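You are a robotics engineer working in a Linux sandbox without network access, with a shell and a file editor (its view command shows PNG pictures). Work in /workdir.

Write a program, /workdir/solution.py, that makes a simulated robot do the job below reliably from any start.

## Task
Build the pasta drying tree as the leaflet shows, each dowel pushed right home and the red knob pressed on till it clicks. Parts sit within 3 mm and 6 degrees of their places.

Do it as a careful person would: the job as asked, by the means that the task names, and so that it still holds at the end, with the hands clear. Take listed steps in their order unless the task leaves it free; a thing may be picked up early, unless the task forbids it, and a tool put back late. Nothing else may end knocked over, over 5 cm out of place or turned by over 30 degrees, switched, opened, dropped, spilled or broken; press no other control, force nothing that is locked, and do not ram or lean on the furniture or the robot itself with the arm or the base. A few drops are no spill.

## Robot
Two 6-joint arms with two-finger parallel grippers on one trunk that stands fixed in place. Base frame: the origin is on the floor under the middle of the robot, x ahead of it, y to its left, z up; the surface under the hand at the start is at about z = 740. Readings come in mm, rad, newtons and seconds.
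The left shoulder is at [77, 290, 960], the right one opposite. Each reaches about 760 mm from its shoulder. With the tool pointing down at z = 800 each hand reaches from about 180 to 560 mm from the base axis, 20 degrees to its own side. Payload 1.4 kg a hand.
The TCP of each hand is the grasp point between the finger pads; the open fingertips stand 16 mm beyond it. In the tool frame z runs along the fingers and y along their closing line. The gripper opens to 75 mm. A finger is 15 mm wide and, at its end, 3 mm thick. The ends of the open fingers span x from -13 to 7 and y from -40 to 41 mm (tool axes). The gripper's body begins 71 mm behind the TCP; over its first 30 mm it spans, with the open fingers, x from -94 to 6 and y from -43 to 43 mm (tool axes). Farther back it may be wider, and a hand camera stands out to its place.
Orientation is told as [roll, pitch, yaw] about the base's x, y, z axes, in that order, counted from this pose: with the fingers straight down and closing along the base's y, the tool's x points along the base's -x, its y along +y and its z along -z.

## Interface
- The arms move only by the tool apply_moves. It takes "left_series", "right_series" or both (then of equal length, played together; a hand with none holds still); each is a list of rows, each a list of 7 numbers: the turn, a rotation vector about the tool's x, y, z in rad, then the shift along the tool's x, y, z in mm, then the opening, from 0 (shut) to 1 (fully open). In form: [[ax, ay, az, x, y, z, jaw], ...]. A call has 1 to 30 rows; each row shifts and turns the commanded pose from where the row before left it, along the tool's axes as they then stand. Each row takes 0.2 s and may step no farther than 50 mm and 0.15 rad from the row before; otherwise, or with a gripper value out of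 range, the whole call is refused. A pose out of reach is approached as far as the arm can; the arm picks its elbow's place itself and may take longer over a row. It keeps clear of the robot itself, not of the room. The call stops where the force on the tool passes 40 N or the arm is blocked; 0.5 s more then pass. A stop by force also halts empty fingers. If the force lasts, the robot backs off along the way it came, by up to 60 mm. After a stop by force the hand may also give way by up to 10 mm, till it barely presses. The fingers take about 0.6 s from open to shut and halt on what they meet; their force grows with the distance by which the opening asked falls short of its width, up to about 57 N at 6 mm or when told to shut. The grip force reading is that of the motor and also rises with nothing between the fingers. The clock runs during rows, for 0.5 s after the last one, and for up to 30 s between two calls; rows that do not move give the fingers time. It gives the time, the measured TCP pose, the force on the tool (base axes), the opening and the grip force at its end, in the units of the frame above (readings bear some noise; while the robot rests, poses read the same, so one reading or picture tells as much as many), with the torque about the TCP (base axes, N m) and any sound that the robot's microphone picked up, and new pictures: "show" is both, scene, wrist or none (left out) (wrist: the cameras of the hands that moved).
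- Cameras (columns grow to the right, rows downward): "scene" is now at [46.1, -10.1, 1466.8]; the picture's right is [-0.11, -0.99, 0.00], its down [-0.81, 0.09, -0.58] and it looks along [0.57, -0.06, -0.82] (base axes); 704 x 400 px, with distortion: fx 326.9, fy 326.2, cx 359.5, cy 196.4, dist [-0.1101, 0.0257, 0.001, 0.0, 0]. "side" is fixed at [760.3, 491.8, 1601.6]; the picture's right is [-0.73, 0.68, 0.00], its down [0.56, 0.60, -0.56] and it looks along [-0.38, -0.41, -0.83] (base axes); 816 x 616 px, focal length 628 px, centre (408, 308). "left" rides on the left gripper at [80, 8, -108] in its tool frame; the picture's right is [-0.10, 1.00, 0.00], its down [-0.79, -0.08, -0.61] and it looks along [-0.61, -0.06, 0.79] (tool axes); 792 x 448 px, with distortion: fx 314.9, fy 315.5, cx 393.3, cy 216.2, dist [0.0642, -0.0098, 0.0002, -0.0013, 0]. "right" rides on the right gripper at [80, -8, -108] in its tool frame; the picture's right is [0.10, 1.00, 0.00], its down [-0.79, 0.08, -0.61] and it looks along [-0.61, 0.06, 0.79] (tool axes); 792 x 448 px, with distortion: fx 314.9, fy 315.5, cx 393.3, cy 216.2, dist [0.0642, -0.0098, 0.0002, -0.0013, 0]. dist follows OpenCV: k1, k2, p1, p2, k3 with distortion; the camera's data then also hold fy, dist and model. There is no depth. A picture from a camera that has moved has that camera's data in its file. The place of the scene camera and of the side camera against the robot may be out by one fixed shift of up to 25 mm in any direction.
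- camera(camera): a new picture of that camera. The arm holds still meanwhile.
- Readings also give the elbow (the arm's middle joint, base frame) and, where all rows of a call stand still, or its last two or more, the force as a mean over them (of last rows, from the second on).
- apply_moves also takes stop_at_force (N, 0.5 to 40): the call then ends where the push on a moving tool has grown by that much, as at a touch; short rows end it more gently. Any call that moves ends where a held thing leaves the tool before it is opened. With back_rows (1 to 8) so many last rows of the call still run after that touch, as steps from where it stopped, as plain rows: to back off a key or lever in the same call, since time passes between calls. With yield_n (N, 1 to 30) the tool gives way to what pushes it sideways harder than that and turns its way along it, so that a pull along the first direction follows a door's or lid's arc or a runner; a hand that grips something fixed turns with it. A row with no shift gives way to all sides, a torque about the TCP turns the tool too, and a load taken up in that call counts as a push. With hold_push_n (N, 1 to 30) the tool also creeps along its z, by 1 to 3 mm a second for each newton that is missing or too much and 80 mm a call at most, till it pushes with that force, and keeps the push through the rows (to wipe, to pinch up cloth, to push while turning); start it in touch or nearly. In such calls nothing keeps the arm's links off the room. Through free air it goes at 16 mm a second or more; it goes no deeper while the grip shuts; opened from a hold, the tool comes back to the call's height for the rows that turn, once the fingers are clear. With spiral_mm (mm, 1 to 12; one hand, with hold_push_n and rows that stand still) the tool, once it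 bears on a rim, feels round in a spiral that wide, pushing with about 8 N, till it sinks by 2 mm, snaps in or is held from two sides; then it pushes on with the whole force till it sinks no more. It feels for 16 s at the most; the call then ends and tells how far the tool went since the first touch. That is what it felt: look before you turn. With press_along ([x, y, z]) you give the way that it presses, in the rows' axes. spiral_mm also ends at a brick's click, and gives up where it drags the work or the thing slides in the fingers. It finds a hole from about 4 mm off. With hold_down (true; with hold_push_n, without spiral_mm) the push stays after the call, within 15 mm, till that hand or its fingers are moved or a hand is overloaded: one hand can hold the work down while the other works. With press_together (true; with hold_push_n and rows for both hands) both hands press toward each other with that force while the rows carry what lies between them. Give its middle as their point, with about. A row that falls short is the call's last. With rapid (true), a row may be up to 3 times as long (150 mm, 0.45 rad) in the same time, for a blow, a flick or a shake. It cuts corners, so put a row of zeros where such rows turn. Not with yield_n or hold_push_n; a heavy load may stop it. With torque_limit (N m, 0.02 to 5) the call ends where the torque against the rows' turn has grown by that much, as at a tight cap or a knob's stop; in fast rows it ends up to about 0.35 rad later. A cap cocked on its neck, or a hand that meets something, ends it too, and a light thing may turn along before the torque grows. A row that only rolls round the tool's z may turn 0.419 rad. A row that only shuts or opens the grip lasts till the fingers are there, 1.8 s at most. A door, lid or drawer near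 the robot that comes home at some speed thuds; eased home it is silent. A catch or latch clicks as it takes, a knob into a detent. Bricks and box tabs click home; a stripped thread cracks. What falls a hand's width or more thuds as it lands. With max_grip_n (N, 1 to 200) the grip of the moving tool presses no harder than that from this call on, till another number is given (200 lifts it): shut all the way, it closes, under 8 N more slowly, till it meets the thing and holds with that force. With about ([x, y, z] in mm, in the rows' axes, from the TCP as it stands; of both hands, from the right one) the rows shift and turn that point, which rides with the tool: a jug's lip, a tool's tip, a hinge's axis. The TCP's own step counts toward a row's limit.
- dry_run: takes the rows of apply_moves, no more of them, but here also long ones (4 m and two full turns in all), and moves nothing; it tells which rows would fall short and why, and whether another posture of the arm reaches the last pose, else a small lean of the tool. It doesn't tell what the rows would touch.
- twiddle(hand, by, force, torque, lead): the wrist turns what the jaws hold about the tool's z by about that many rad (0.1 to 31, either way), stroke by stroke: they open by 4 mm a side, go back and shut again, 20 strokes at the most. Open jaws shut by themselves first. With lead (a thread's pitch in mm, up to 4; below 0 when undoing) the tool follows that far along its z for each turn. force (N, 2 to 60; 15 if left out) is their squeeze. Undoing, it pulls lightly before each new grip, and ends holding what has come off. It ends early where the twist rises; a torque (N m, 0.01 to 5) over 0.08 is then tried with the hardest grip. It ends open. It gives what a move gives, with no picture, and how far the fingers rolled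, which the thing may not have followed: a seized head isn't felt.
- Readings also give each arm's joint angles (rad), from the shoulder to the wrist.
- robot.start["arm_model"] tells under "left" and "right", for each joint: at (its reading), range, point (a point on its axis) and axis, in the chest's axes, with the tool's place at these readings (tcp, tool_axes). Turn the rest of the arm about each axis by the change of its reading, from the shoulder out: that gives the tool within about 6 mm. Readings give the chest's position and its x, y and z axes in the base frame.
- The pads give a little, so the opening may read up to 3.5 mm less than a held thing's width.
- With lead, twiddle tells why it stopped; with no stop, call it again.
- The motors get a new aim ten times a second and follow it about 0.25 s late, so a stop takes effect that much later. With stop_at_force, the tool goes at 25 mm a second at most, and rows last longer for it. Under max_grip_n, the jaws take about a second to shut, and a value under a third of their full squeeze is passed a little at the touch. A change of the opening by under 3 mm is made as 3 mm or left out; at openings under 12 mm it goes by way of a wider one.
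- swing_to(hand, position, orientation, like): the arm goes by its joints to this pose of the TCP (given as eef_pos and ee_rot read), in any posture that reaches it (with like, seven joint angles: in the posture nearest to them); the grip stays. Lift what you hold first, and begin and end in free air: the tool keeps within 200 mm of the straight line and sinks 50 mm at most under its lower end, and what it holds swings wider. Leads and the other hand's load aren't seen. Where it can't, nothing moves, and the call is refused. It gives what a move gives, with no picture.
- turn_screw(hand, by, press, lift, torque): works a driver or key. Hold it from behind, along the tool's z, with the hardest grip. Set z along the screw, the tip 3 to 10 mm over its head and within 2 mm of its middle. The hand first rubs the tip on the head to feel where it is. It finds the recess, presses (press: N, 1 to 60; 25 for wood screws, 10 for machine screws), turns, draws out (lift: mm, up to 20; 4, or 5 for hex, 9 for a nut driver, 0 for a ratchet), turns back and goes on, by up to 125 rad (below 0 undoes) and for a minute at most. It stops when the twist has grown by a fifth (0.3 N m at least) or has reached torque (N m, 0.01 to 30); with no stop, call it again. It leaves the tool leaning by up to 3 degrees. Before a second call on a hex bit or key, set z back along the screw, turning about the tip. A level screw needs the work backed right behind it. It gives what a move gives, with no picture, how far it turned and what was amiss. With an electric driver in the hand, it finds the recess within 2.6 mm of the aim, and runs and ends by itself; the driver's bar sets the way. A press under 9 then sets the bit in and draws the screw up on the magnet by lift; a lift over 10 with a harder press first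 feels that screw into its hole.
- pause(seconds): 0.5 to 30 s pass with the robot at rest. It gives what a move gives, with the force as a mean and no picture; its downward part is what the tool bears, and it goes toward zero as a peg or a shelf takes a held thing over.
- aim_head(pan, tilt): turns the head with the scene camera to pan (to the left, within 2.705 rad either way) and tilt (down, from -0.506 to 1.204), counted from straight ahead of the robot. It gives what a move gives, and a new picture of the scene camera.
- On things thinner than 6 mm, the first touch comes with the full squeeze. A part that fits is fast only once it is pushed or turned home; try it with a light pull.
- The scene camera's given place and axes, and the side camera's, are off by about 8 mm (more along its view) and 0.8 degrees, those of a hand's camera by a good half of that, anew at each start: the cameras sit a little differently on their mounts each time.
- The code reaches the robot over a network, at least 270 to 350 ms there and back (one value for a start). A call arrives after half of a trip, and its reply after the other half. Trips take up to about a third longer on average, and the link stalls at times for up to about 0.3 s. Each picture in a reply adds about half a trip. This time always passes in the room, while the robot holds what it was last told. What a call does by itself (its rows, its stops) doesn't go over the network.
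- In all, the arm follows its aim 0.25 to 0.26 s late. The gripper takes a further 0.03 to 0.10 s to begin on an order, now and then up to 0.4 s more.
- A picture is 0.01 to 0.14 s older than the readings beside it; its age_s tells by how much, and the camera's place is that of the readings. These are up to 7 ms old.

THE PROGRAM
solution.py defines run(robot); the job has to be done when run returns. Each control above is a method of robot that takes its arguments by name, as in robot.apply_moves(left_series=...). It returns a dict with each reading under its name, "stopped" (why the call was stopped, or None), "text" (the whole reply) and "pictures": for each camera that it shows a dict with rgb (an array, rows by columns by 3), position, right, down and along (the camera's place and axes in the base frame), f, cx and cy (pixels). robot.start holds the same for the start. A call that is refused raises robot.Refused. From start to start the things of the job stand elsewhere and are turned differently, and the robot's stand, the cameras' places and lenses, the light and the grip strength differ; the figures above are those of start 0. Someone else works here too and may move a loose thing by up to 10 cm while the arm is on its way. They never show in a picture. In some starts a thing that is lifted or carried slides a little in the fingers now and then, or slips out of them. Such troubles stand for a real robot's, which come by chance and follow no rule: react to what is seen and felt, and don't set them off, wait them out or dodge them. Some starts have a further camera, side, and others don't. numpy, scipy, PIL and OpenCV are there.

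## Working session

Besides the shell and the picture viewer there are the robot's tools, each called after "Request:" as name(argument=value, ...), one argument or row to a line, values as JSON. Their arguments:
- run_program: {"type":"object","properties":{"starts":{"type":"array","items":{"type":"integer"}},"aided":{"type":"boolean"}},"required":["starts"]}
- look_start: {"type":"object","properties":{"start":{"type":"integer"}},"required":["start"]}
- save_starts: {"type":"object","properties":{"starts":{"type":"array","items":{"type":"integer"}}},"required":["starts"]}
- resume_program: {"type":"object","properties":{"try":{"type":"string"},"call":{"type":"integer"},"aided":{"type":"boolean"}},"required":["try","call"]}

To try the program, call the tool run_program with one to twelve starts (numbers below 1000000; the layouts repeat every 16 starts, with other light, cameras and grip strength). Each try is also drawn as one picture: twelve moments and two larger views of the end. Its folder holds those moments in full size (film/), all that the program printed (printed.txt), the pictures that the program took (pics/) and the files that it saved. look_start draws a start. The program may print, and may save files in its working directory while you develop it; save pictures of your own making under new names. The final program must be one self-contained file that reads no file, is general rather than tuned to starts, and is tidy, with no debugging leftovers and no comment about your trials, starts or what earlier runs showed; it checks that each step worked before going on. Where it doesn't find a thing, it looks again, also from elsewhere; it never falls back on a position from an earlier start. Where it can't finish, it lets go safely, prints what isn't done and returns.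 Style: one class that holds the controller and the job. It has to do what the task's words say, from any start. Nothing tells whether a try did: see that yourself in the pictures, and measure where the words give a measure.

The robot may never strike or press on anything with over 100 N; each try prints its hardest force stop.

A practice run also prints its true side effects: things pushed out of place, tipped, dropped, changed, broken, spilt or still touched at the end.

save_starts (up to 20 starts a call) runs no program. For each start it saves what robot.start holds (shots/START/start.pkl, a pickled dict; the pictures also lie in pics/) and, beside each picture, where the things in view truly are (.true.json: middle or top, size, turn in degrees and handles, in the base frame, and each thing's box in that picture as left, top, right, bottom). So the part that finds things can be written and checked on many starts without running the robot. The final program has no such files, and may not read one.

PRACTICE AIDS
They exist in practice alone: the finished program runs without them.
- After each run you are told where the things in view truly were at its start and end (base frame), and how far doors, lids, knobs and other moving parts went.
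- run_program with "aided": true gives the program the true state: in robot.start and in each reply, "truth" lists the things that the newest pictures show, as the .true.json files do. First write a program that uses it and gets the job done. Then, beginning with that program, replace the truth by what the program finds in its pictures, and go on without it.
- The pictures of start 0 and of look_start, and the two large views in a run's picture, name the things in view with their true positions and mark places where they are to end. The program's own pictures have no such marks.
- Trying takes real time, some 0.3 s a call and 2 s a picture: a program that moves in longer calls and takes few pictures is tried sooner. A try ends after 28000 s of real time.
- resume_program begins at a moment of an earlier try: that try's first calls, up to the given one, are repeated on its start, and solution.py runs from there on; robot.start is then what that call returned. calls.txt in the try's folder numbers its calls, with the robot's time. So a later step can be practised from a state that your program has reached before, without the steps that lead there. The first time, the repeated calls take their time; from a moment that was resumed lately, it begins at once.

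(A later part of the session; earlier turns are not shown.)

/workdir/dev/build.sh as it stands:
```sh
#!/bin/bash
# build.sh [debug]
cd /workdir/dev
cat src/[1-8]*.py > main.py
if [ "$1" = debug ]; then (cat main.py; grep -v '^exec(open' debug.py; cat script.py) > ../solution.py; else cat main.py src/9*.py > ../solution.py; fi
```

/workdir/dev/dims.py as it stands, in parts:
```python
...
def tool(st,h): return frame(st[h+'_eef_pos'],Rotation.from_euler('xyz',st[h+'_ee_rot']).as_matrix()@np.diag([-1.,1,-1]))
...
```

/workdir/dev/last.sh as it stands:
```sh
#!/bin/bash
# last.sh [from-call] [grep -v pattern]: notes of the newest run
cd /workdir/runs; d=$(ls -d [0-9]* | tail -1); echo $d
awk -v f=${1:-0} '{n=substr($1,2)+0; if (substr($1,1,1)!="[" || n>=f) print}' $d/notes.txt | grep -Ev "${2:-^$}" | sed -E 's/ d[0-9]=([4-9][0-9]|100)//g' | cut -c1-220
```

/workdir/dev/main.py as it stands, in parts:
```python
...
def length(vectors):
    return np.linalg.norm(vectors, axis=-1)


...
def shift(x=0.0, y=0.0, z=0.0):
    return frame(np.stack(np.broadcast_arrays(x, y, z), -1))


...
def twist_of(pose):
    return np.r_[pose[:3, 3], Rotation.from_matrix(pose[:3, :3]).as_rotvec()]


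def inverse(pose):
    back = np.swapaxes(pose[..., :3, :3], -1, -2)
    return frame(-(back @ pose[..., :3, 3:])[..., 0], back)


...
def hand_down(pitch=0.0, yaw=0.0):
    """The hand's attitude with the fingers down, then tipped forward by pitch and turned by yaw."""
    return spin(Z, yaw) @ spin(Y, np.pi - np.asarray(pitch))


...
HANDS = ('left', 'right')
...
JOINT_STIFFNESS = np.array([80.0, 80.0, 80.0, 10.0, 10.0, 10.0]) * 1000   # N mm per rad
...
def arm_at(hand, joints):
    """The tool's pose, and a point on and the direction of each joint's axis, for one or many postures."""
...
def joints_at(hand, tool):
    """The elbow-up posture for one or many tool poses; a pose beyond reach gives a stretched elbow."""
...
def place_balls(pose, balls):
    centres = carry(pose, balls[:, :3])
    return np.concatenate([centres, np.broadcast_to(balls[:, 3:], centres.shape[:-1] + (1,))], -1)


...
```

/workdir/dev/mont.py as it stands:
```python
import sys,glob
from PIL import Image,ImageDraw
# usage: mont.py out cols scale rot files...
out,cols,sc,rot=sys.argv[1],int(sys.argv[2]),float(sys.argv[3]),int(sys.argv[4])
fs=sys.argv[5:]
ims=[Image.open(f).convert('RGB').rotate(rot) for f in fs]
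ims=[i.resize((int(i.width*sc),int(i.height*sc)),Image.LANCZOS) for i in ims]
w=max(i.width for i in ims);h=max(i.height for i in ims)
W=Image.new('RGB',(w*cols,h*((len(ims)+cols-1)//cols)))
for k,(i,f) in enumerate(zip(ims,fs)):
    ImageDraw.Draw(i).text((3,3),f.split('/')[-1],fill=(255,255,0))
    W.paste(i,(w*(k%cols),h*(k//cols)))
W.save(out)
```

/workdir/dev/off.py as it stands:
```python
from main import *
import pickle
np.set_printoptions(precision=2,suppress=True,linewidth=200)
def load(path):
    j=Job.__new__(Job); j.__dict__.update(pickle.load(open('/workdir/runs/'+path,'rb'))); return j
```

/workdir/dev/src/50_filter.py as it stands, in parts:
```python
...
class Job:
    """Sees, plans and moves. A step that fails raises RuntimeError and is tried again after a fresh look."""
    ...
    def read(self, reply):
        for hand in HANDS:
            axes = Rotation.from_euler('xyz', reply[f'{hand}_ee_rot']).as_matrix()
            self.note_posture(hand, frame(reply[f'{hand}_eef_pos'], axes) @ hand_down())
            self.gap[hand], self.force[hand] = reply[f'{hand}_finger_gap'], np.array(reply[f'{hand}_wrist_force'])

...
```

Request:
run_program(
  starts=[1],
  aided=true,
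)

```text
start 1: the program ran to its end; ended at 210 s after 147 calls; force stops 0; side effects: none; picture: runs/025_start1/film.png
truly, at the start (base frame, mm): pegged foot bar middle [466.0, 67.0, 768.0], turned -33.0 degrees; cross bar middle [467.0, -266.0, 755.0], turned -76.0 degrees; plain post middle [271.0, -322.0, 800.0], turned 74.0 degrees; drilled post middle [354.0, -466.0, 828.0], turned 68.0 degrees; dowel middle [291.0, 371.0, 761.0], turned -91.0 degrees; dowel middle [331.0, 371.0, 761.0], turned -91.0 degrees; dowel middle [371.0, 370.0, 761.0], turned -91.0 degrees; dowel middle [411.0, 370.0, 761.0], turned -91.0 degrees; dowel middle [451.0, 369.0, 761.0], turned -91.0 degrees; dowel middle [491.0, 369.0, 761.0], turned -91.0 degrees; dowel middle [531.0, 368.0, 761.0], turned -91.0 degrees; dowel middle [571.0, 368.0, 761.0], turned -91.0 degrees; top knob middle [452.0, -373.0, 758.0], turned 156.0 degrees; dowel rest middle [431.0, 370.0, 751.0], turned -91.0 degrees
truly, at the end (base frame, mm): pegged foot bar middle [400.0, -57.0, 768.0], turned 1.0 degrees; cross bar middle [377.0, -46.0, 789.0], turned 15.0 degrees; plain post middle [271.0, -322.0, 800.0], turned 74.0 degrees; drilled post middle [354.0, -466.0, 828.0], turned 68.0 degrees; dowel middle [291.0, 371.0, 761.0], turned -91.0 degrees; dowel middle [331.0, 371.0, 761.0], turned -91.0 degrees; dowel middle [371.0, 370.0, 761.0], turned -91.0 degrees; dowel middle [411.0, 370.0, 761.0], turned -91.0 degrees; dowel middle [451.0, 369.0, 761.0], turned -91.0 degrees; dowel middle [491.0, 369.0, 761.0], turned -91.0 degrees; dowel middle [531.0, 368.0, 761.0], turned -91.0 degrees; dowel middle [571.0, 368.0, 761.0], turned -91.0 degrees; top knob middle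 [452.0, -373.0, 758.0], turned 156.0 degrees; dowel rest middle [431.0, 370.0, 751.0], turned -91.0 degrees; leaflet middle [746.0, 248.0, 873.0], turned -90.0 degrees
   self.mount(name, JOINS[name], costs)
    ~~~~~~~~~~^^^^^^^^^^^^^^^^^^^^^^^^^^
  File "solution.py", line 1458, in mount
    self.let_go(hand)
    ~~~~~~~~~~~^^^^^^
  File "solution.py", line 1277, in let_go
    self.slide(hand, self.pose(f'{hand} hand') @ shift(z=-STAND_OFF), 20)
    ~~~~~~~~~~^^^^^^^^^^^^^^^^^^^^^^^^^^^^^^^^^^^^^^^^^^^^^^^^^^^^^^^^^^^
  File "solution.py", line 1052, in slide
    raise RuntimeError(f'the {hand} arm does not reach')
RuntimeError: the right arm does not reach
```

```bash
cd /workdir/dev; ./last.sh | grep -v '^ ' | head -120 | cut -c1-150
```

```text
025_start1
[0 0s] STEP finding the parts
[0 0s] CHECKPOINT finding the parts
[10 16s] see s  
[10 16s] see s foot=84 
[10 16s] see s cross=82 
[10 16s] see s drilled=61 
[10 16s] see s plain=60 
[10 16s] see s knob=90 
[10 16s] see s 
[10 16s] see s 
[10 16s] see s 
[10 16s] see s 
[10 16s] see s 
[10 16s] see s 
[10 16s] see s 
[10 16s] see s 
[10 16s] DONE finding the parts True 21s real
[10 16s] STEP the foot bar
[10 16s] CHECKPOINT the foot bar
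[12 28s] see l cross=59 drilled=100 foot=90 knob=72 
[12 28s] GRIP foot left p6 [ 1. -0. 51.] cost 0.2
[14 32s] see l cross=78 foot=88 knob=84 
[16 35s] see l cross=85 foot=94 knob=58 
[21 42s] gap 15.8
[23 45s] see l cross=85 foot=94 knob=69 
[25 48s] see l cross=94 foot=94 
[33 60s] see l cross=74 d1=19 foot=87 knob=58 MISSED dowel 1
[33 60s] DONE the foot bar True 41s real
[33 60s] STEP the cross bar
[33 60s] CHECKPOINT the cross bar
[37 73s] see r cross=85 foot=54 knob=34 
[37 73s] GRIP cross right p0 [  0. -46.  23.] cost 1.7
[39 76s] see r cross=67 foot=29 MISSED foot
[41 79s] see r cross=60 foot=53 
[46 87s] gap 49.7
[48 89s] see r cross=34 foot=54 
[54 102s] see lr cross=93 drilled=62 foot=94 knob=94 plain=71 
[54 102s] miss cross [ 3.1  1.  53.7] [-0.6 -1.   0.1]
[57 106s] see lr cross=69 drilled=60 foot=93 knob=92 plain=68 
[57 106s] miss cross [ 1.3 -1.5 -4.9] [-0.4 -0.5  0.2]
[60 110s] see lr cross=72 drilled=60 foot=42 knob=87 plain=70 
[60 110s] miss cross [ 0.3 -1.3 -4.9] [-0.5 -0.3 -0.1]
[63 113s] see lr cross=88 drilled=59 foot=95 knob=81 plain=69 
[63 113s] miss cross [ 0.  -0.8  0. ] [-0.3 -0.4 -0.1]
[66 117s] see lr cross=79 drilled=58 foot=94 knob=72 plain=72 
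[66 117s] miss cross [ 0.6 -0.5 -1.8] [-0.2 -0.3 -0. ]
[69 121s] see lr cross=83 drilled=60 foot=93 knob=92 plain=69 
[69 121s] miss cross [ 0.8 -0.1 -2.6] [-0.2 -0.2 -0.1]
[72 124s] see lr cross=84 drilled=60 foot=95 knob=79 plain=66 
[72 124s] miss cross [ 0.1 -1.4 -0. ] [-0.2 -0.   0. ]
[75 128s] see lr cross=90 drilled=59 foot=95 knob=92 plain=69 
[75 128s] miss cross [-0.2 -0.9 -0.3] [-0.1  0.1  0. ]
[78 131s] see lr cross=82 drilled=58 foot=85 knob=93 plain=69 
[78 131s] miss cross [ 0.3 -1.  39.3] [0.1 0.2 0.1]
[78 131s] true [-1.  1. 26.] z[779.0, 810.0] yaw0.0 tilt0
[82 137s] see lr cross=84 drilled=57 foot=94 knob=90 plain=67 
[82 137s] miss cross [ 1.7 -1.9 -1.6] [ 0.  -0.1  0.1]
[85 140s] see lr cross=88 drilled=60 foot=94 knob=91 plain=66 
[85 140s] miss cross [ 0.1 -1.4  0.4] [-0.2 -0.  -0.1]
[88 144s] see lr cross=88 drilled=60 foot=93 knob=89 plain=65 
[88 144s] miss cross [ 0.3 -1.   0.9] [ 0.2  0.2 -0.1]
[91 148s] see lr cross=87 drilled=59 foot=91 knob=92 plain=69 
[91 148s] miss cross [ 0.5  1.  -0.4] [ 0.1  0.  -0.1]
[94 151s] see lr cross=88 drilled=60 foot=94 knob=89 plain=62 
[94 151s] miss cross [-0.3 -1.3  1.4] [-0.1  0.3 -0. ]
[97 155s] see lr cross=90 drilled=58 foot=95 knob=88 plain=65 
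[97 155s] miss cross [-0.8 -0.9  1.2] [-0.2  0.2  0.1]
[100 159s] see lr cross=81 drilled=59 foot=94 knob=88 plain=69 
[100 159s] miss cross [-0.4 -0.1  0.6] [ 0.1  0.  -0.1]
[103 162s] see lr cross=79 drilled=60 foot=91 knob=78 plain=64 
[103 162s] miss cross [-0.6  0.2 37.1] [ 0.1  0.1 -0.1]
[103 162s] true [ 0.  0. 24.] z[776.0, 808.0] yaw-1.0 tilt0
[104 165s] lean right 0 felt -2 err 0.01
[106 165s] see lr cross=89 drilled=60 foot=91 knob=66 plain=66 
[106 165s] miss cross [-0.6  0.1 31.3] [ 0.2  0.1 -0.1]
[106 165s] true [ 1.  0. 19.] z[770.0, 803.0] yaw-1.0 tilt1
[107 168s] TEXT ['right hand out of reach, approached as far as the arm can: row 2 (row 2: the arm would meet the other arm; short by 3.0 mm and 0.0 r
[107 168s] lean right 0 felt -2 err 0.01
[109 168s] see lr cross=84 drilled=59 foot=92 knob=90 plain=67 
[109 168s] miss cross [-0.6  0.2 31.2] [ 0.1  0.1 -0.1]
[109 168s] true [ 1.  0. 18.] z[770.0, 803.0] yaw-1.0 tilt1
[110 171s] lean right 3 felt 2 err 0.01
[112 171s] see lr cross=88 drilled=60 foot=90 knob=66 plain=68 
[112 171s] miss cross [-0.6  0.2 31.1] [ 0.1  0.1 -0.1]
[112 171s] true [ 1.  0. 18.] z[770.0, 803.0] yaw-1.0 tilt1
[113 174s] TEXT ['right hand out of reach, approached as far as the arm can: row 1 (row 1: the arm would meet the other arm; short by 4.0 mm and 0.0 r
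[113 174s] lean right 6 felt 2 err 0.03
[115 174s] see lr cross=77 drilled=63 foot=90 knob=75 plain=71 
[115 174s] miss cross [-0.6  0.2 31. ] [ 0.1  0.1 -0.1]
[115 174s] true [ 1.  0. 18.] z[770.0, 803.0] yaw-1.0 tilt1
[116 177s] TEXT ['right hand out of reach, approached as far as the arm can: row 1 (row 1: the arm would meet the other arm; short by 3.0 mm and 0.0 r
[116 177s] lean right 9 felt 3 err 0.05
[118 177s] see lr cross=81 drilled=60 foot=91 knob=87 plain=67 
[118 177s] miss cross [-0.6  0.3 30.9] [ 0.2  0.  -0.1]
[118 177s] true [ 1.  0. 18.] z[770.0, 802.0] yaw-1.0 tilt1
[119 179s] TEXT ['right hand out of reach, approached as far as the arm can: row 2 (row 2: the arm would meet the other arm; short by 3.0 mm and 0.0 r
[119 179s] lean right 12 felt 3 err 0.07
[121 179s] see lr cross=83 drilled=61 foot=91 knob=93 plain=64 
[121 179s] miss cross [-0.7  0.3 30.8] [ 0.2  0.1 -0.2]
[121 179s] true [ 1.  0. 18.] z[770.0, 802.0] yaw-1.0 tilt1
[122 182s] TEXT ['right hand out of reach, approached as far as the arm can: row 3 (row 3: the arm would meet the other arm; short by 3.0 mm and 0.0 r
[122 182s] lean right 15 felt 2 err 0.09
[124 182s] see lr cross=88 drilled=63 foot=91 knob=71 plain=73 
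[124 182s] miss cross [-0.6  0.4 30.6] [ 0.2 -0.  -0.2]
[124 182s] true [ 1.  0. 18.] z[770.0, 802.0] yaw-1.0 tilt1
[125 185s] TEXT ['right hand out of reach, approached as far as the arm can: row 1 (row 1: the arm would meet the other arm; short by 4.0 mm and 0.0 r
[125 185s] lean right 18 felt 2 err 0.11
[127 185s] see lr cross=91 drilled=63 foot=88 knob=86 plain=67 
[127 185s] miss cross [-0.6  0.4 30.6] [ 0.2 -0.1 -0.2]
[127 185s] true [ 1.  0. 18.] z[770.0, 802.0] yaw-1.0 tilt1
[128 188s] TEXT ['right hand out of reach, approached as far as the arm can: row 1 (row 1: the arm would meet the other arm; short by 3.0 mm and 0.0 r
[128 188s] lean right 21 felt 3 err 0.14
[130 188s] see lr cross=84 drilled=61 foot=90 knob=92 plain=71 
[130 188s] miss cross [-0.6  0.4 30.6] [ 0.2  0.1 -0.2]
[130 188s] true [ 1.  0. 18.] z[770.0, 802.0] yaw-1.0 tilt1
[131 191s] TEXT ['right hand out of reach, approached as far as the arm can: row 2 (row 2: the arm would meet the other arm; short by 3.0 mm and 0.0 r
[131 191s] lean right 24 felt 3 err 0.15
[133 191s] see lr cross=80 drilled=63 foot=92 knob=91 plain=65 
[133 191s] miss cross [-0.6  0.3 30.4] [ 0.1  0.1 -0.2]
```

```bash
cd /workdir/runs/025_start1; grep TEXT notes.txt | sed -n '1p;12,20p' | cut -c1-600; cd /workdir/dev; python3 mont.py /tmp/m.png 2 0.45 0 ../runs/025_start1/fit_0109_left1.jpg ../runs/025_start1/fit_0109_right1.jpg; ls ../runs/025_start1/film | head -20
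```

```text
[107 168s] TEXT ['right hand out of reach, approached as far as the arm can: row 2 (row 2: the arm would meet the other arm; short by 3.0 mm and 0.0 rad)']
[147 210s] TEXT ['heard: thud']
00_0s.png
01_15s.png
02_28s.png
03_45s.png
04_68s.png
05_84s.png
06_95s.png
07_117s.png
08_140s.png
09_168s.png
10_188s.png
11_210s.png
```

View /workdir/runs/025_start1/film.png

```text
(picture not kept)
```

```bash
cd /workdir/dev; cp script.py script_run.py; cat > script.py <<'E'
KEEP = False
def run(robot):
    j = Job(robot); f = open('notes.txt', 'w')
    def guess(r, h):
        arm = arm_at(h, j.joints[h]); tcp = arm.tool[:3, 3]
        return -(np.cross(arm.axes, tcp - arm.points) @ np.array(r[h + '_wrist_force']) + 1000 * arm.axes @ np.array(r[h + '_moment'])) / JOINT_STIFFNESS
    def show(tag, r):
        print(tag, r['clock'], r['stopped'], [l for l in r['text'].split('\n') if not l.startswith(('left_', 'right_', 'chest', 'head', 'clock', 'left joints', 'right joints'))], file=f)
        for h in HANDS:
            print('   ', h, ((j.aim[h] - j.joints[h]) * 1000).round(), (guess(r, h) * 1000).round(), arm_at(h, j.joints[h]).tool[:3, 3].round(), arm_at(h, j.aim[h]).tool[:3, 3].round(), file=f, flush=True)
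    def go(poses, n=12):
        ways = {h: np.linspace(j.aim[h], joints_at(h, p), n + 1)[1:] for h, p in poses.items()}
        rows = {}
        for h, way in ways.items():
            tools = arm_at(h, np.vstack([j.aim[h], way, way[-1]])).tool
            rows[h + '_series'] = [[*s[3:], *s[:3], 0.0] for s in (twist_of(t).tolist() for t in inverse(tools[:-1]) @ tools[1:])]; j.aim[h] = way[-1]
        r = robot.apply_moves(**rows); j.read(r); return r
    def sync(r):
        for h in HANDS: j.aim[h] = j.joints[h] + guess(r, h)
    P = lambda x, y, z, p=0.3, w=0: shift(x, y, z) @ hand_down(p, w)
    show('a', go({'left': P(400, 150, 980), 'right': P(400, -150, 980)}))
    show('b', go({'left': P(500, 200, 1000, 0.8), 'right': P(300, -200, 1000, 0.1)}))
    show('c', go({'left': P(400, 150, 980), 'right': P(400, -150, 980)}))
    r = go({'left': P(400, 0, 980), 'right': P(400, 0, 980)}); show('guard', r); sync(r)
    show('back', go({'left': P(400, 150, 980), 'right': P(400, -150, 980)}))
    r = go({'right': P(480, -120, 860)}); show('low', r)
    r = go({'right': P(400, -80, 790)}); show('low', r)
    r = go({'right': P(400, -80, 730)}); show('table', r)
    r = go({'right': P(400, -80, 660), 'left': P(450, 150, 900)}, 20); show('stop', r); sync(r)
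    show('up', go({'left': P(400, 150, 980), 'right': P(400, -150, 980)}))
E
./build.sh debug
```

```text
(no output)
```

Request:
run_program(
  starts=[1],
  aided=true,
)

```text
start 1: the program ran to its end; ended at 34 s after 10 calls; force stops 1, the hardest at 41 N; side effects: none; picture: runs/026_start1/film.png
truly, at the start (base frame, mm): pegged foot bar middle [466.0, 67.0, 768.0], turned -33.0 degrees; cross bar middle [467.0, -266.0, 755.0], turned -76.0 degrees; plain post middle [271.0, -322.0, 800.0], turned 74.0 degrees; drilled post middle [354.0, -466.0, 828.0], turned 68.0 degrees; dowel middle [291.0, 371.0, 761.0], turned -91.0 degrees; dowel middle [331.0, 371.0, 761.0], turned -91.0 degrees; dowel middle [371.0, 370.0, 761.0], turned -91.0 degrees; dowel middle [411.0, 370.0, 761.0], turned -91.0 degrees; dowel middle [451.0, 369.0, 761.0], turned -91.0 degrees; dowel middle [491.0, 369.0, 761.0], turned -91.0 degrees; dowel middle [531.0, 368.0, 761.0], turned -91.0 degrees; dowel middle [571.0, 368.0, 761.0], turned -91.0 degrees; top knob middle [452.0, -373.0, 758.0], turned 156.0 degrees; dowel rest middle [431.0, 370.0, 751.0], turned -91.0 degrees
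truly, at the end (base frame, mm): pegged foot bar middle [466.0, 67.0, 768.0], turned -33.0 degrees; cross bar middle [467.0, -266.0, 755.0], turned -76.0 degrees; plain post middle [271.0, -322.0, 800.0], turned 74.0 degrees; drilled post middle [354.0, -466.0, 828.0], turned 68.0 degrees; dowel middle [291.0, 371.0, 761.0], turned -91.0 degrees; dowel middle [331.0, 371.0, 761.0], turned -91.0 degrees; dowel middle [371.0, 370.0, 761.0], turned -91.0 degrees; dowel middle [411.0, 370.0, 761.0], turned -91.0 degrees; dowel middle [451.0, 369.0, 761.0], turned -91.0 degrees; dowel middle [491.0, 369.0, 761.0], turned -91.0 degrees; dowel middle [531.0, 368.0, 761.0], turned -91.0 degrees; dowel middle [571.0, 368.0, 761.0], turned -91.0 degrees; top knob middle [452.0, -373.0, 758.0], turned 156.0 degrees; dowel rest middle [431.0, 370.0, 751.0], turned -91.0 degrees; leaflet middle [746.0, 248.0, 873.0], turned -90.0 degrees
```

```bash
cd /workdir/runs; cat $(ls -d 0* | tail -1)/notes.txt | cut -c1-400
```

```text
a 3.3 None []
    left [ 1.  4. -5. -3. -4. -1.] [  1.   1.  -5. -42.  -3.  -2.] [398. 150. 980.] [400. 150. 980.]
    right [-3.  2. -4. -5.  3. -6.] [  0.  -6. -11. -54.   2.  -1.] [ 397. -149.  980.] [ 400. -150.  980.]
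b 6.8 None []
    left [  1.  -9.  10. -15.  -6.   6.] [-1. -2.  3. 23.  0. -2.] [499. 198. 998.] [ 500.  200. 1000.]
    right [-6.  0. -2. 11. -4. -9.] [ 0.  2.  4.  9. -1. -5.] [ 302. -198.  999.] [ 300. -200. 1000.]
c 10.3 None []
    left [-5.  7. -2.  3.  6. -1.] [  0.  -3.  -4. -12.   2.   2.] [401. 152. 982.] [400. 150. 980.]
    right [ 3.  1. -1. -4.  9.  4.] [ -1.   2.  -2. -27.   3.  -4.] [ 399. -150.  980.] [ 400. -150.  980.]
guard 12.5 stopped in row 7 (left hand): the arm was blocked (arm near the other arm); the commanded pose is now the measured one ['left hand out of reach, approached as far as the arm can: row 7 (row 7: the arm would meet the other arm; short by 7.0 mm and 0.0 rad)', 'right hand out of reach, approached as far as the arm can: row 7 (row 7: the arm would meet the other arm; short by 7.0 mm and 0.0
    left [-182.  236. -354.  154.  -46. -175.] [  6.  -2.   2.  28. -21.   6.] [411.  88. 984.] [400.   0. 980.]
    right [ 181.  236. -351.  146.   48.  182.] [-1.  1.  3. 16.  6. -5.] [410. -88. 985.] [400.  -0. 980.]
back 16.1 None ['stops so far: 1']
    left [  9. -12.   3.  24. -20.  10.] [-4.  0.  5. 30. 17. -2.] [403. 141. 977.] [400. 150. 980.]
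    right [ -6.  -5.  -0.  15.  -1. -11.] [-3. -2.  3. 27. 14. -4.] [ 402. -146.  979.] [ 400. -150.  980.]
low 19.6 None ['stops so far: 1']
    left [  8. -12.   2.  24. -20.  10.] [ 1.  5.  7. 30. -4.  0.] [403. 141. 977.] [400. 150. 980.]
    right [ -8.  -4.  20.  -3.  -3. -13.] [ -5.  -1.  -3. -23.  17.  -4.] [ 483. -115.  864.] [ 480. -120.  860.]
low 23.1 None ['stops so far: 1']
    left [  8. -12.   2.  24. -20.  10.] [-0.  1.  1.  5.  2. -1.] [403. 141. 977.] [400. 150. 980.]
    right [ -1. -15.  24.   0.  12.  -4.] [-3. -0.  3. 22. 13. -7.] [404. -74. 790.] [400. -80. 790.]
table 26.6 None ['stops so far: 1']
    left [  8. -11.   2.  24. -20.  10.] [-2.  0.  4. 29.  8.  2.] [403. 141. 977.] [400. 150. 980.]
    right [ -6.  47.  45. -69.   9.  -9.] [  -1.   50.    4. -125.    2.   16.] [408. -70. 756.] [400. -80. 730.]
stop 30.1 stopped in row 14 (right hand): the force on the tool passed its limit at 41 N (the readings are from after the stop); the commanded pose is now the measured one ['stops so far: 2, the hardest at 41 N', 'stopped in row 14 (right hand): the force on the tool passed its limit at 41 N (the readings are from after the stop); the commanded pose is now the measured one']
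    left [ 34.  76.  25. -78. -11.  34.] [-3.  3.  2.  6. 12.  3.] [436. 137. 934.] [450. 150. 900.]
    right [  -3.  239.   68. -339.   24.   12.] [-1.  2.  2.  5.  3. -3.] [402. -73. 759.] [400. -80. 660.]
up 33.6 None ['stops so far: 2, the hardest at 41 N']
    left [-6.  1. -4. 13. -1. -3.] [-1.  3.  2. -2.  1. -3.] [403. 151. 980.] [400. 150. 980.]
    right [  -2.   40. -100.   92.   -3.  -16.] [  1.  -5.  -6. -17.  -3.  -0.] [ 398. -150.  968.] [ 400. -150.  980.]
```

```bash
cd /workdir/dev; cat > dry2.py <<'E'
from off import *
import re
from scipy.optimize import minimize
D=pickle.load(open('/workdir/runs/024_start7/dry.pkl','rb'))
free=[];hit=[]
for d in D:
    m=[int(x) for x in re.findall(r'row (\d+): the arm would meet',d['text'])]
    k=min(m)-2 if m else 21
    Q=np.stack([d['Q']['left'],d['Q']['right']],1)
    free+=list(Q[:k]); 
    if k<21: hit.append(Q[k])
P=lambda x,y,z: shift(x,y,z)@hand_down(0.3,0)
for _ in range(5):
    free.append(np.array([joints_at('left',P(410,90,984)),joints_at('right',P(410,-90,984))])); hit.append(np.array([joints_at('left',P(411,82,984)),joints_at('right',P(410,-82,984))]))
free,hit=np.array(free),np.array(hit)
def T(Q): return arm_at('left',Q[:,0]),arm_at('right',Q[:,1])
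F,H=T(free),T(hit)
def gap(p,A):
    b=np.array(p).reshape(-1,4)
    L=place_balls(A[0].tool,b); R=place_balls(A[1].tool,b)
    return (length(L[:,:,None,:3]-R[:,None,:,:3])-L[:,:,None,3]-R[:,None,:,3]).min((1,2))
def loss(p): 
    return np.sum(np.clip(1-gap(p,F),0,None)**1.3)*0.5+np.sum(np.clip(1+gap(p,H),0,None)**1.3)
rng=np.random.default_rng(0)
for n in (1,2,3):
    best=None
    for t in range(6):
        full=lambda v: np.c_[v.reshape(-1,3)[:,0],np.zeros(n),v.reshape(-1,3)[:,1:]]
        v0=np.c_[rng.normal(-35,25,n),rng.uniform(-220,-40,n),rng.uniform(30,70,n)].ravel()
        r=minimize(lambda v:loss(full(v)),v0,method='Powell',options=dict(maxfev=2500))
        if best is None or r.fun<best.fun: best=r
    p=full(best.x); print(n,round(best.fun),p.round().tolist(),np.sort(gap(p,F))[:6].round(),np.sort(gap(p,H))[-12:].round())
E
OMP_NUM_THREADS=1 python3 dry2.py
```

```text
1 6500 [[-50.0, 0.0, -100.0, 36.0]] [-36. -36. -34. -34. -33. -33.] [35. 36. 37. 38. 43. 44. 91. 93. 93. 93. 93. 93.]
2 4478 [[250.0, 0.0, -182.0, 83.0], [-47.0, 0.0, -87.0, 29.0]] [-29. -29. -29. -27. -27. -27.] [29. 29. 32. 33. 33. 34. 34. 36. 36. 38. 47. 94.]
3 3585 [[11158.0, 0.0, -251.0, 83.0], [-97.0, 0.0, -94.0, 15.0], [-27.0, 0.0, -68.0, 19.0]] [-25. -24. -24. -23. -23. -21.] [25. 26. 26. 27. 28. 28. 30. 32. 38. 51. 52. 95.]
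```

```bash
cd /workdir/dev; ls; wc -l src/*; cat build.sh; cat src/10_geometry* src/20_robot*
```

```text
base.py
build.sh
cal.pkl
cal2.pkl
debug.py
dims.py
dry.py
dry2.py
fake.py
fingerfit.py
fingerfit2.py
fitlib.py
fk.sh
kin.py
last.sh
lay.py
main.py
mont.py
mounts.pkl
off.py
pair.py
script.py
script_dowel.py
script_mount.py
script_push.py
script_run.py
src
src_v1
survey_test.py
t.py
t2.py
t3.py
t4.py
vis.py
   97 src/10_geometry.py
   99 src/20_robot.py
  202 src/30_shapes.py
  144 src/40_pictures.py
  290 src/50_filter.py
  100 src/55_survey.py
  182 src/60_motion.py
   77 src/70_steps.py
  172 src/75_carry.py
  162 src/80_join.py
   59 src/85_job.py
    3 src/90_run.py
 1587 total
#!/bin/bash
# build.sh [debug]
cd /workdir/dev
cat src/[1-8]*.py > main.py
if [ "$1" = debug ]; then (cat main.py; grep -v '^exec(open' debug.py; cat script.py) > ../solution.py; else cat main.py src/9*.py > ../solution.py; fi
"""Builds the pasta drying tree with two soft arms.

One Kalman filter holds the places of the parts together with the errors of the arms and cameras, and is
fed with the edges that the cameras see. Lengths are in mm, angles in rad, poses are 4 x 4 matrices.
"""

from functools import partial
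from types import SimpleNamespace as Box

import cv2
import numpy as np
from scipy.spatial import ConvexHull
from scipy.spatial.transform import Rotation

# ---------------------------------------------------------------------------------------------- poses

X, Y, Z = np.eye(3)
DEGREE = np.pi / 180


def length(vectors):
    return np.linalg.norm(vectors, axis=-1)


def unit(vectors):
    return vectors / np.maximum(length(vectors), 1e-12)[..., None]


def frame(at=(0, 0, 0), axes=np.eye(3)):
    """A pose, or a stack of poses, from its origin and its axes (as columns)."""
    pose = np.zeros(np.broadcast_shapes(np.shape(at)[:-1], np.shape(axes)[:-2]) + (4, 4))
    pose[..., :3, :3], pose[..., :3, 3], pose[..., 3, 3] = axes, at, 1
    return pose


def shift(x=0.0, y=0.0, z=0.0):
    return frame(np.stack(np.broadcast_arrays(x, y, z), -1))


def spin(axis, angle):
    vectors = np.multiply.outer(angle, axis)
    return frame(axes=Rotation.from_rotvec(vectors.reshape(-1, 3)).as_matrix().reshape(vectors.shape + (3,)))


def twist(six):
    return frame(six[:3], cv2.Rodrigues(np.array(six[3:], float))[0])


def twist_of(pose):
    return np.r_[pose[:3, 3], Rotation.from_matrix(pose[:3, :3]).as_rotvec()]


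def inverse(pose):
    back = np.swapaxes(pose[..., :3, :3], -1, -2)
    return frame(-(back @ pose[..., :3, 3:])[..., 0], back)


def carry(pose, points):
    moved = np.atleast_2d(points) @ np.swapaxes(pose[..., :3, :3], -1, -2) + pose[..., None, :3, 3]
    return moved[..., 0, :] if np.ndim(points) == 1 else moved


def adjoint(pose):
    """Turns a small motion along a pose's own axes into one along its parent's."""
    axes = pose[:3, :3]
    return np.block([[axes, np.cross(pose[:3, 3], axes.T).T], [np.zeros((3, 3)), axes]])


def glide(start, end, shares):
    """Poses on the straight way between two poses."""
    step = twist_of(inverse(start) @ end)
    return np.array([start @ twist(step * share) for share in shares])


def heading(vector):
    return np.arctan2(vector[..., 1], vector[..., 0])


def wrapped(angle, period=2 * np.pi):
    return (angle + period / 2) % period - period / 2


def mesh(*ranges):
    """All combinations of the given values, one flat array for each."""
    return [values.ravel() for values in np.meshgrid(*ranges, indexing='ij')]


def spread(shifts, degrees):
    """The covariance of a pose from its standard deviations."""
    return np.diag(np.r_[np.broadcast_to(shifts, 3), np.broadcast_to(degrees, 3) * DEGREE] ** 2)


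def hand_down(pitch=0.0, yaw=0.0):
    """The hand's attitude with the fingers down, then tipped forward by pitch and turned by yaw."""
    return spin(Z, yaw) @ spin(Y, np.pi - np.asarray(pitch))


# ---------------------------------------------------------------------------------------------- the robot

HANDS = ('left', 'right')
OTHER = {'left': 'right', 'right': 'left'}
SHOULDER = {'left': np.array([60.0, 300.0, 960.0]), 'right': np.array([60.0, -300.0, 960.0])}
HIP, UPPER_ARM, FOREARM, CRANK, WRIST = 20.0, 264.0, 252.3, 0.2402, 74.0
WRIST_TO_TCP = np.array([44.0, 0.0, 166.3])
JOINT_LOW = np.array([-2.3, -1.45, 0.5, -1.5, -1.3, -2.0])
JOINT_HIGH = np.array([2.3, 2.0, 2.9, 1.5, 1.3, 2.0])
JOINT_STIFFNESS = np.array([80.0, 80.0, 80.0, 10.0, 10.0, 10.0]) * 1000   # N mm per rad
JOINT_FRICTION = np.array([2.5, 3.5, 3.5, 3.0, 3.0, 3.0]) / 1000          # rad by which a joint trails its aim
JOINT_LEVER = np.array([450.0, 450.0, 350.0, 250.0, 200.0, 150.0])        # mm of travel per rad, roughly
FULL_GAP = 75.0
PARK = {'left': shift(200, 480, 1000) @ hand_down(0.2, 0.9), 'right': shift(200, -480, 1000) @ hand_down(0.2, -0.9)}
ROBOT_PLATE = (shift(-32, 0, 845), np.array([200.0, 430.0, 35.0]))
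ARM_FOOT = np.array([62.0, 62.0, 60.0])
ROBOT_MAST = (shift(-20, 0, 1200), np.array([70.0, 70.0, 340.0]))

# The left finger in the tool frame, with y counted from the pad: cross sections, and the edges that its camera sees.
FINGER_SECTIONS = ([(6.3, -0.9, 17), (6.3, 2.3, 17), (-3, -0.6, 17), (-3, 2.3, 17)],
                   [(6.3, 0.9, -13), (6.3, 7.5, -13), (-30, 0.8, -13), (-30, 7.5, -13)],
                   [(6.4, 3.7, -62), (6.4, 24, -52), (6.4, 24, -62), (-75, 3.7, -62), (-75, 24, -62)])
FINGER_EDGES = (((6.3, -0.69, 13.8), (6.38, 2.81, -45.3)), ((-6.2, -0.37, 12.6), (-36.8, 1.23, -20.9)),
                ((6.1, 2.86, 13.1), (6.19, 7.0, -10.1)), ((6.22, 8.32, -14.9), (6.53, 22.8, -50.0)))
# Balls (x, y, z, radius) that fill one finger, and the rest of the hand with its camera.
FINGER_BALLS = np.array([(2, 1, 12.5, 4.5), (-1, 2, 3, 8), (-3, 4, -12, 10), (-20, 4, -13, 9), (-7, 8, -33, 14),
                         (-35, 8, -35, 14), (-10, 12, -52, 16), (-40, 12, -54, 16)], float)
HAND_BALLS = np.array([(x, y, -86, 27) for x in (-70, -44, -18) for y in (-32, 0, 32)]
                      + [(-44, 0, -128, 38), (-44, 0, -166, 42), (82, 0, -115, 25), (35, 0, -118, 22)], float)
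# Balls along the arm: after which joint, how far towards the next, and the radius.
LINK_BALLS = ((1, 0.4, 45), (1, 0.7, 45), (2, 0, 55), (2, 0.25, 48), (2, 0.5, 42), (2, 0.75, 40), (3, 0, 45))


def arm_at(hand, joints):
    """The tool's pose, and a point on and the direction of each joint's axis, for one or many postures."""
    swing, shoulder, elbow, nod, wag, roll = np.moveaxis(joints, -1, 0)
    links = [frame(SHOULDER[hand]) @ spin(Z, swing)]
    links.append(links[-1] @ shift(x=HIP) @ spin(Y, shoulder))
    links.append(links[-1] @ shift(z=UPPER_ARM) @ spin(Y, elbow - CRANK))
    links.append(links[-1] @ shift(z=FOREARM) @ spin(Y, nod + CRANK))
    links.append(links[-1] @ shift(z=WRIST) @ spin(X, wag))
    links.append(links[-1] @ spin(Z, roll))
    return Box(tool=links[-1] @ frame(WRIST_TO_TCP), links=links, points=np.stack([link[..., :3, 3] for link in links], -2),
               axes=np.stack([link[..., :3, k] for link, k in zip(links, (2, 1, 1, 1, 0, 2))], -2))


def joints_at(hand, tool):
    """The elbow-up posture for one or many tool poses; a pose beyond reach gives a stretched elbow."""
    wrist = carry(tool, -WRIST_TO_TCP) - SHOULDER[hand]
    swing = heading(wrist)
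    axes = spin(Z, -swing) @ tool
    pitch = np.arctan2(axes[..., 0, 2], axes[..., 2, 2]) % (2 * np.pi)
    out = length(wrist[..., :2]) - HIP - WRIST * np.sin(pitch)
    up = wrist[..., 2] - WRIST * np.cos(pitch)
    bend = np.arccos(np.clip((out ** 2 + up ** 2 - UPPER_ARM ** 2 - FOREARM ** 2) / (2 * UPPER_ARM * FOREARM), -1, 1))
    shoulder = np.arctan2(out, up) - np.arctan2(FOREARM * np.sin(bend), UPPER_ARM + FOREARM * np.cos(bend))
    return np.stack([swing, shoulder, bend + CRANK, pitch - shoulder - bend - CRANK,
                     -np.arcsin(np.clip(axes[..., 1, 2], -1, 1)), np.arctan2(axes[..., 1, 0], axes[..., 1, 1])], -1)


def leeway(joints):
    """The least distance of any joint from its limit; below 0 the posture is out of reach."""
    return np.minimum(joints - JOINT_LOW, JOINT_HIGH - joints).min(-1)


def strain(joints):
    """A cost that prefers postures with a straight wrist and room to spare."""
    return 0.6 * joints[..., 4] ** 2 + 0.25 * joints[..., 5] ** 2 + 12 * np.clip(0.2 - leeway(joints), 0, None)


def place_balls(pose, balls):
    centres = carry(pose, balls[:, :3])
    return np.concatenate([centres, np.broadcast_to(balls[:, 3:], centres.shape[:-1] + (1,))], -1)


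def finger_balls(gap):
    return np.vstack([(FINGER_BALLS + (0, gap / 2, 0, 0)) * (1, side, 1, 1) for side in (-1, 1)])


def hand_balls(tool, gap):
    return place_balls(tool, np.vstack([finger_balls(gap), HAND_BALLS]))


def link_balls(arm):
    """Balls that fill the upper arm, the forearm and the wrist."""
    centres = np.stack([arm.points[..., k, :] * (1 - s) + arm.points[..., k + 1, :] * s for k, s, _ in LINK_BALLS], -2)
    return np.concatenate([centres, np.broadcast_to([[r] for *_, r in LINK_BALLS], centres.shape[:-1] + (1,))], -1)


def gap_to_box(balls, pose, half):
    beyond = np.abs((balls[..., :3] - pose[:3, 3]) @ pose[:3, :3]) - half
    return (length(np.maximum(beyond, 0)) + np.minimum(beyond.max(-1), 0) - balls[..., 3]).min(-1)


def gap_to_balls(balls, others):
    square = (balls[..., :3] ** 2).sum(-1)[..., None] + (others[:, :3] ** 2).sum(-1) - 2 * balls[..., :3] @ others[:, :3].T
    return (np.sqrt(np.maximum(square, 0)) - balls[..., 3:] - others[:, 3]).min((-1, -2))
```

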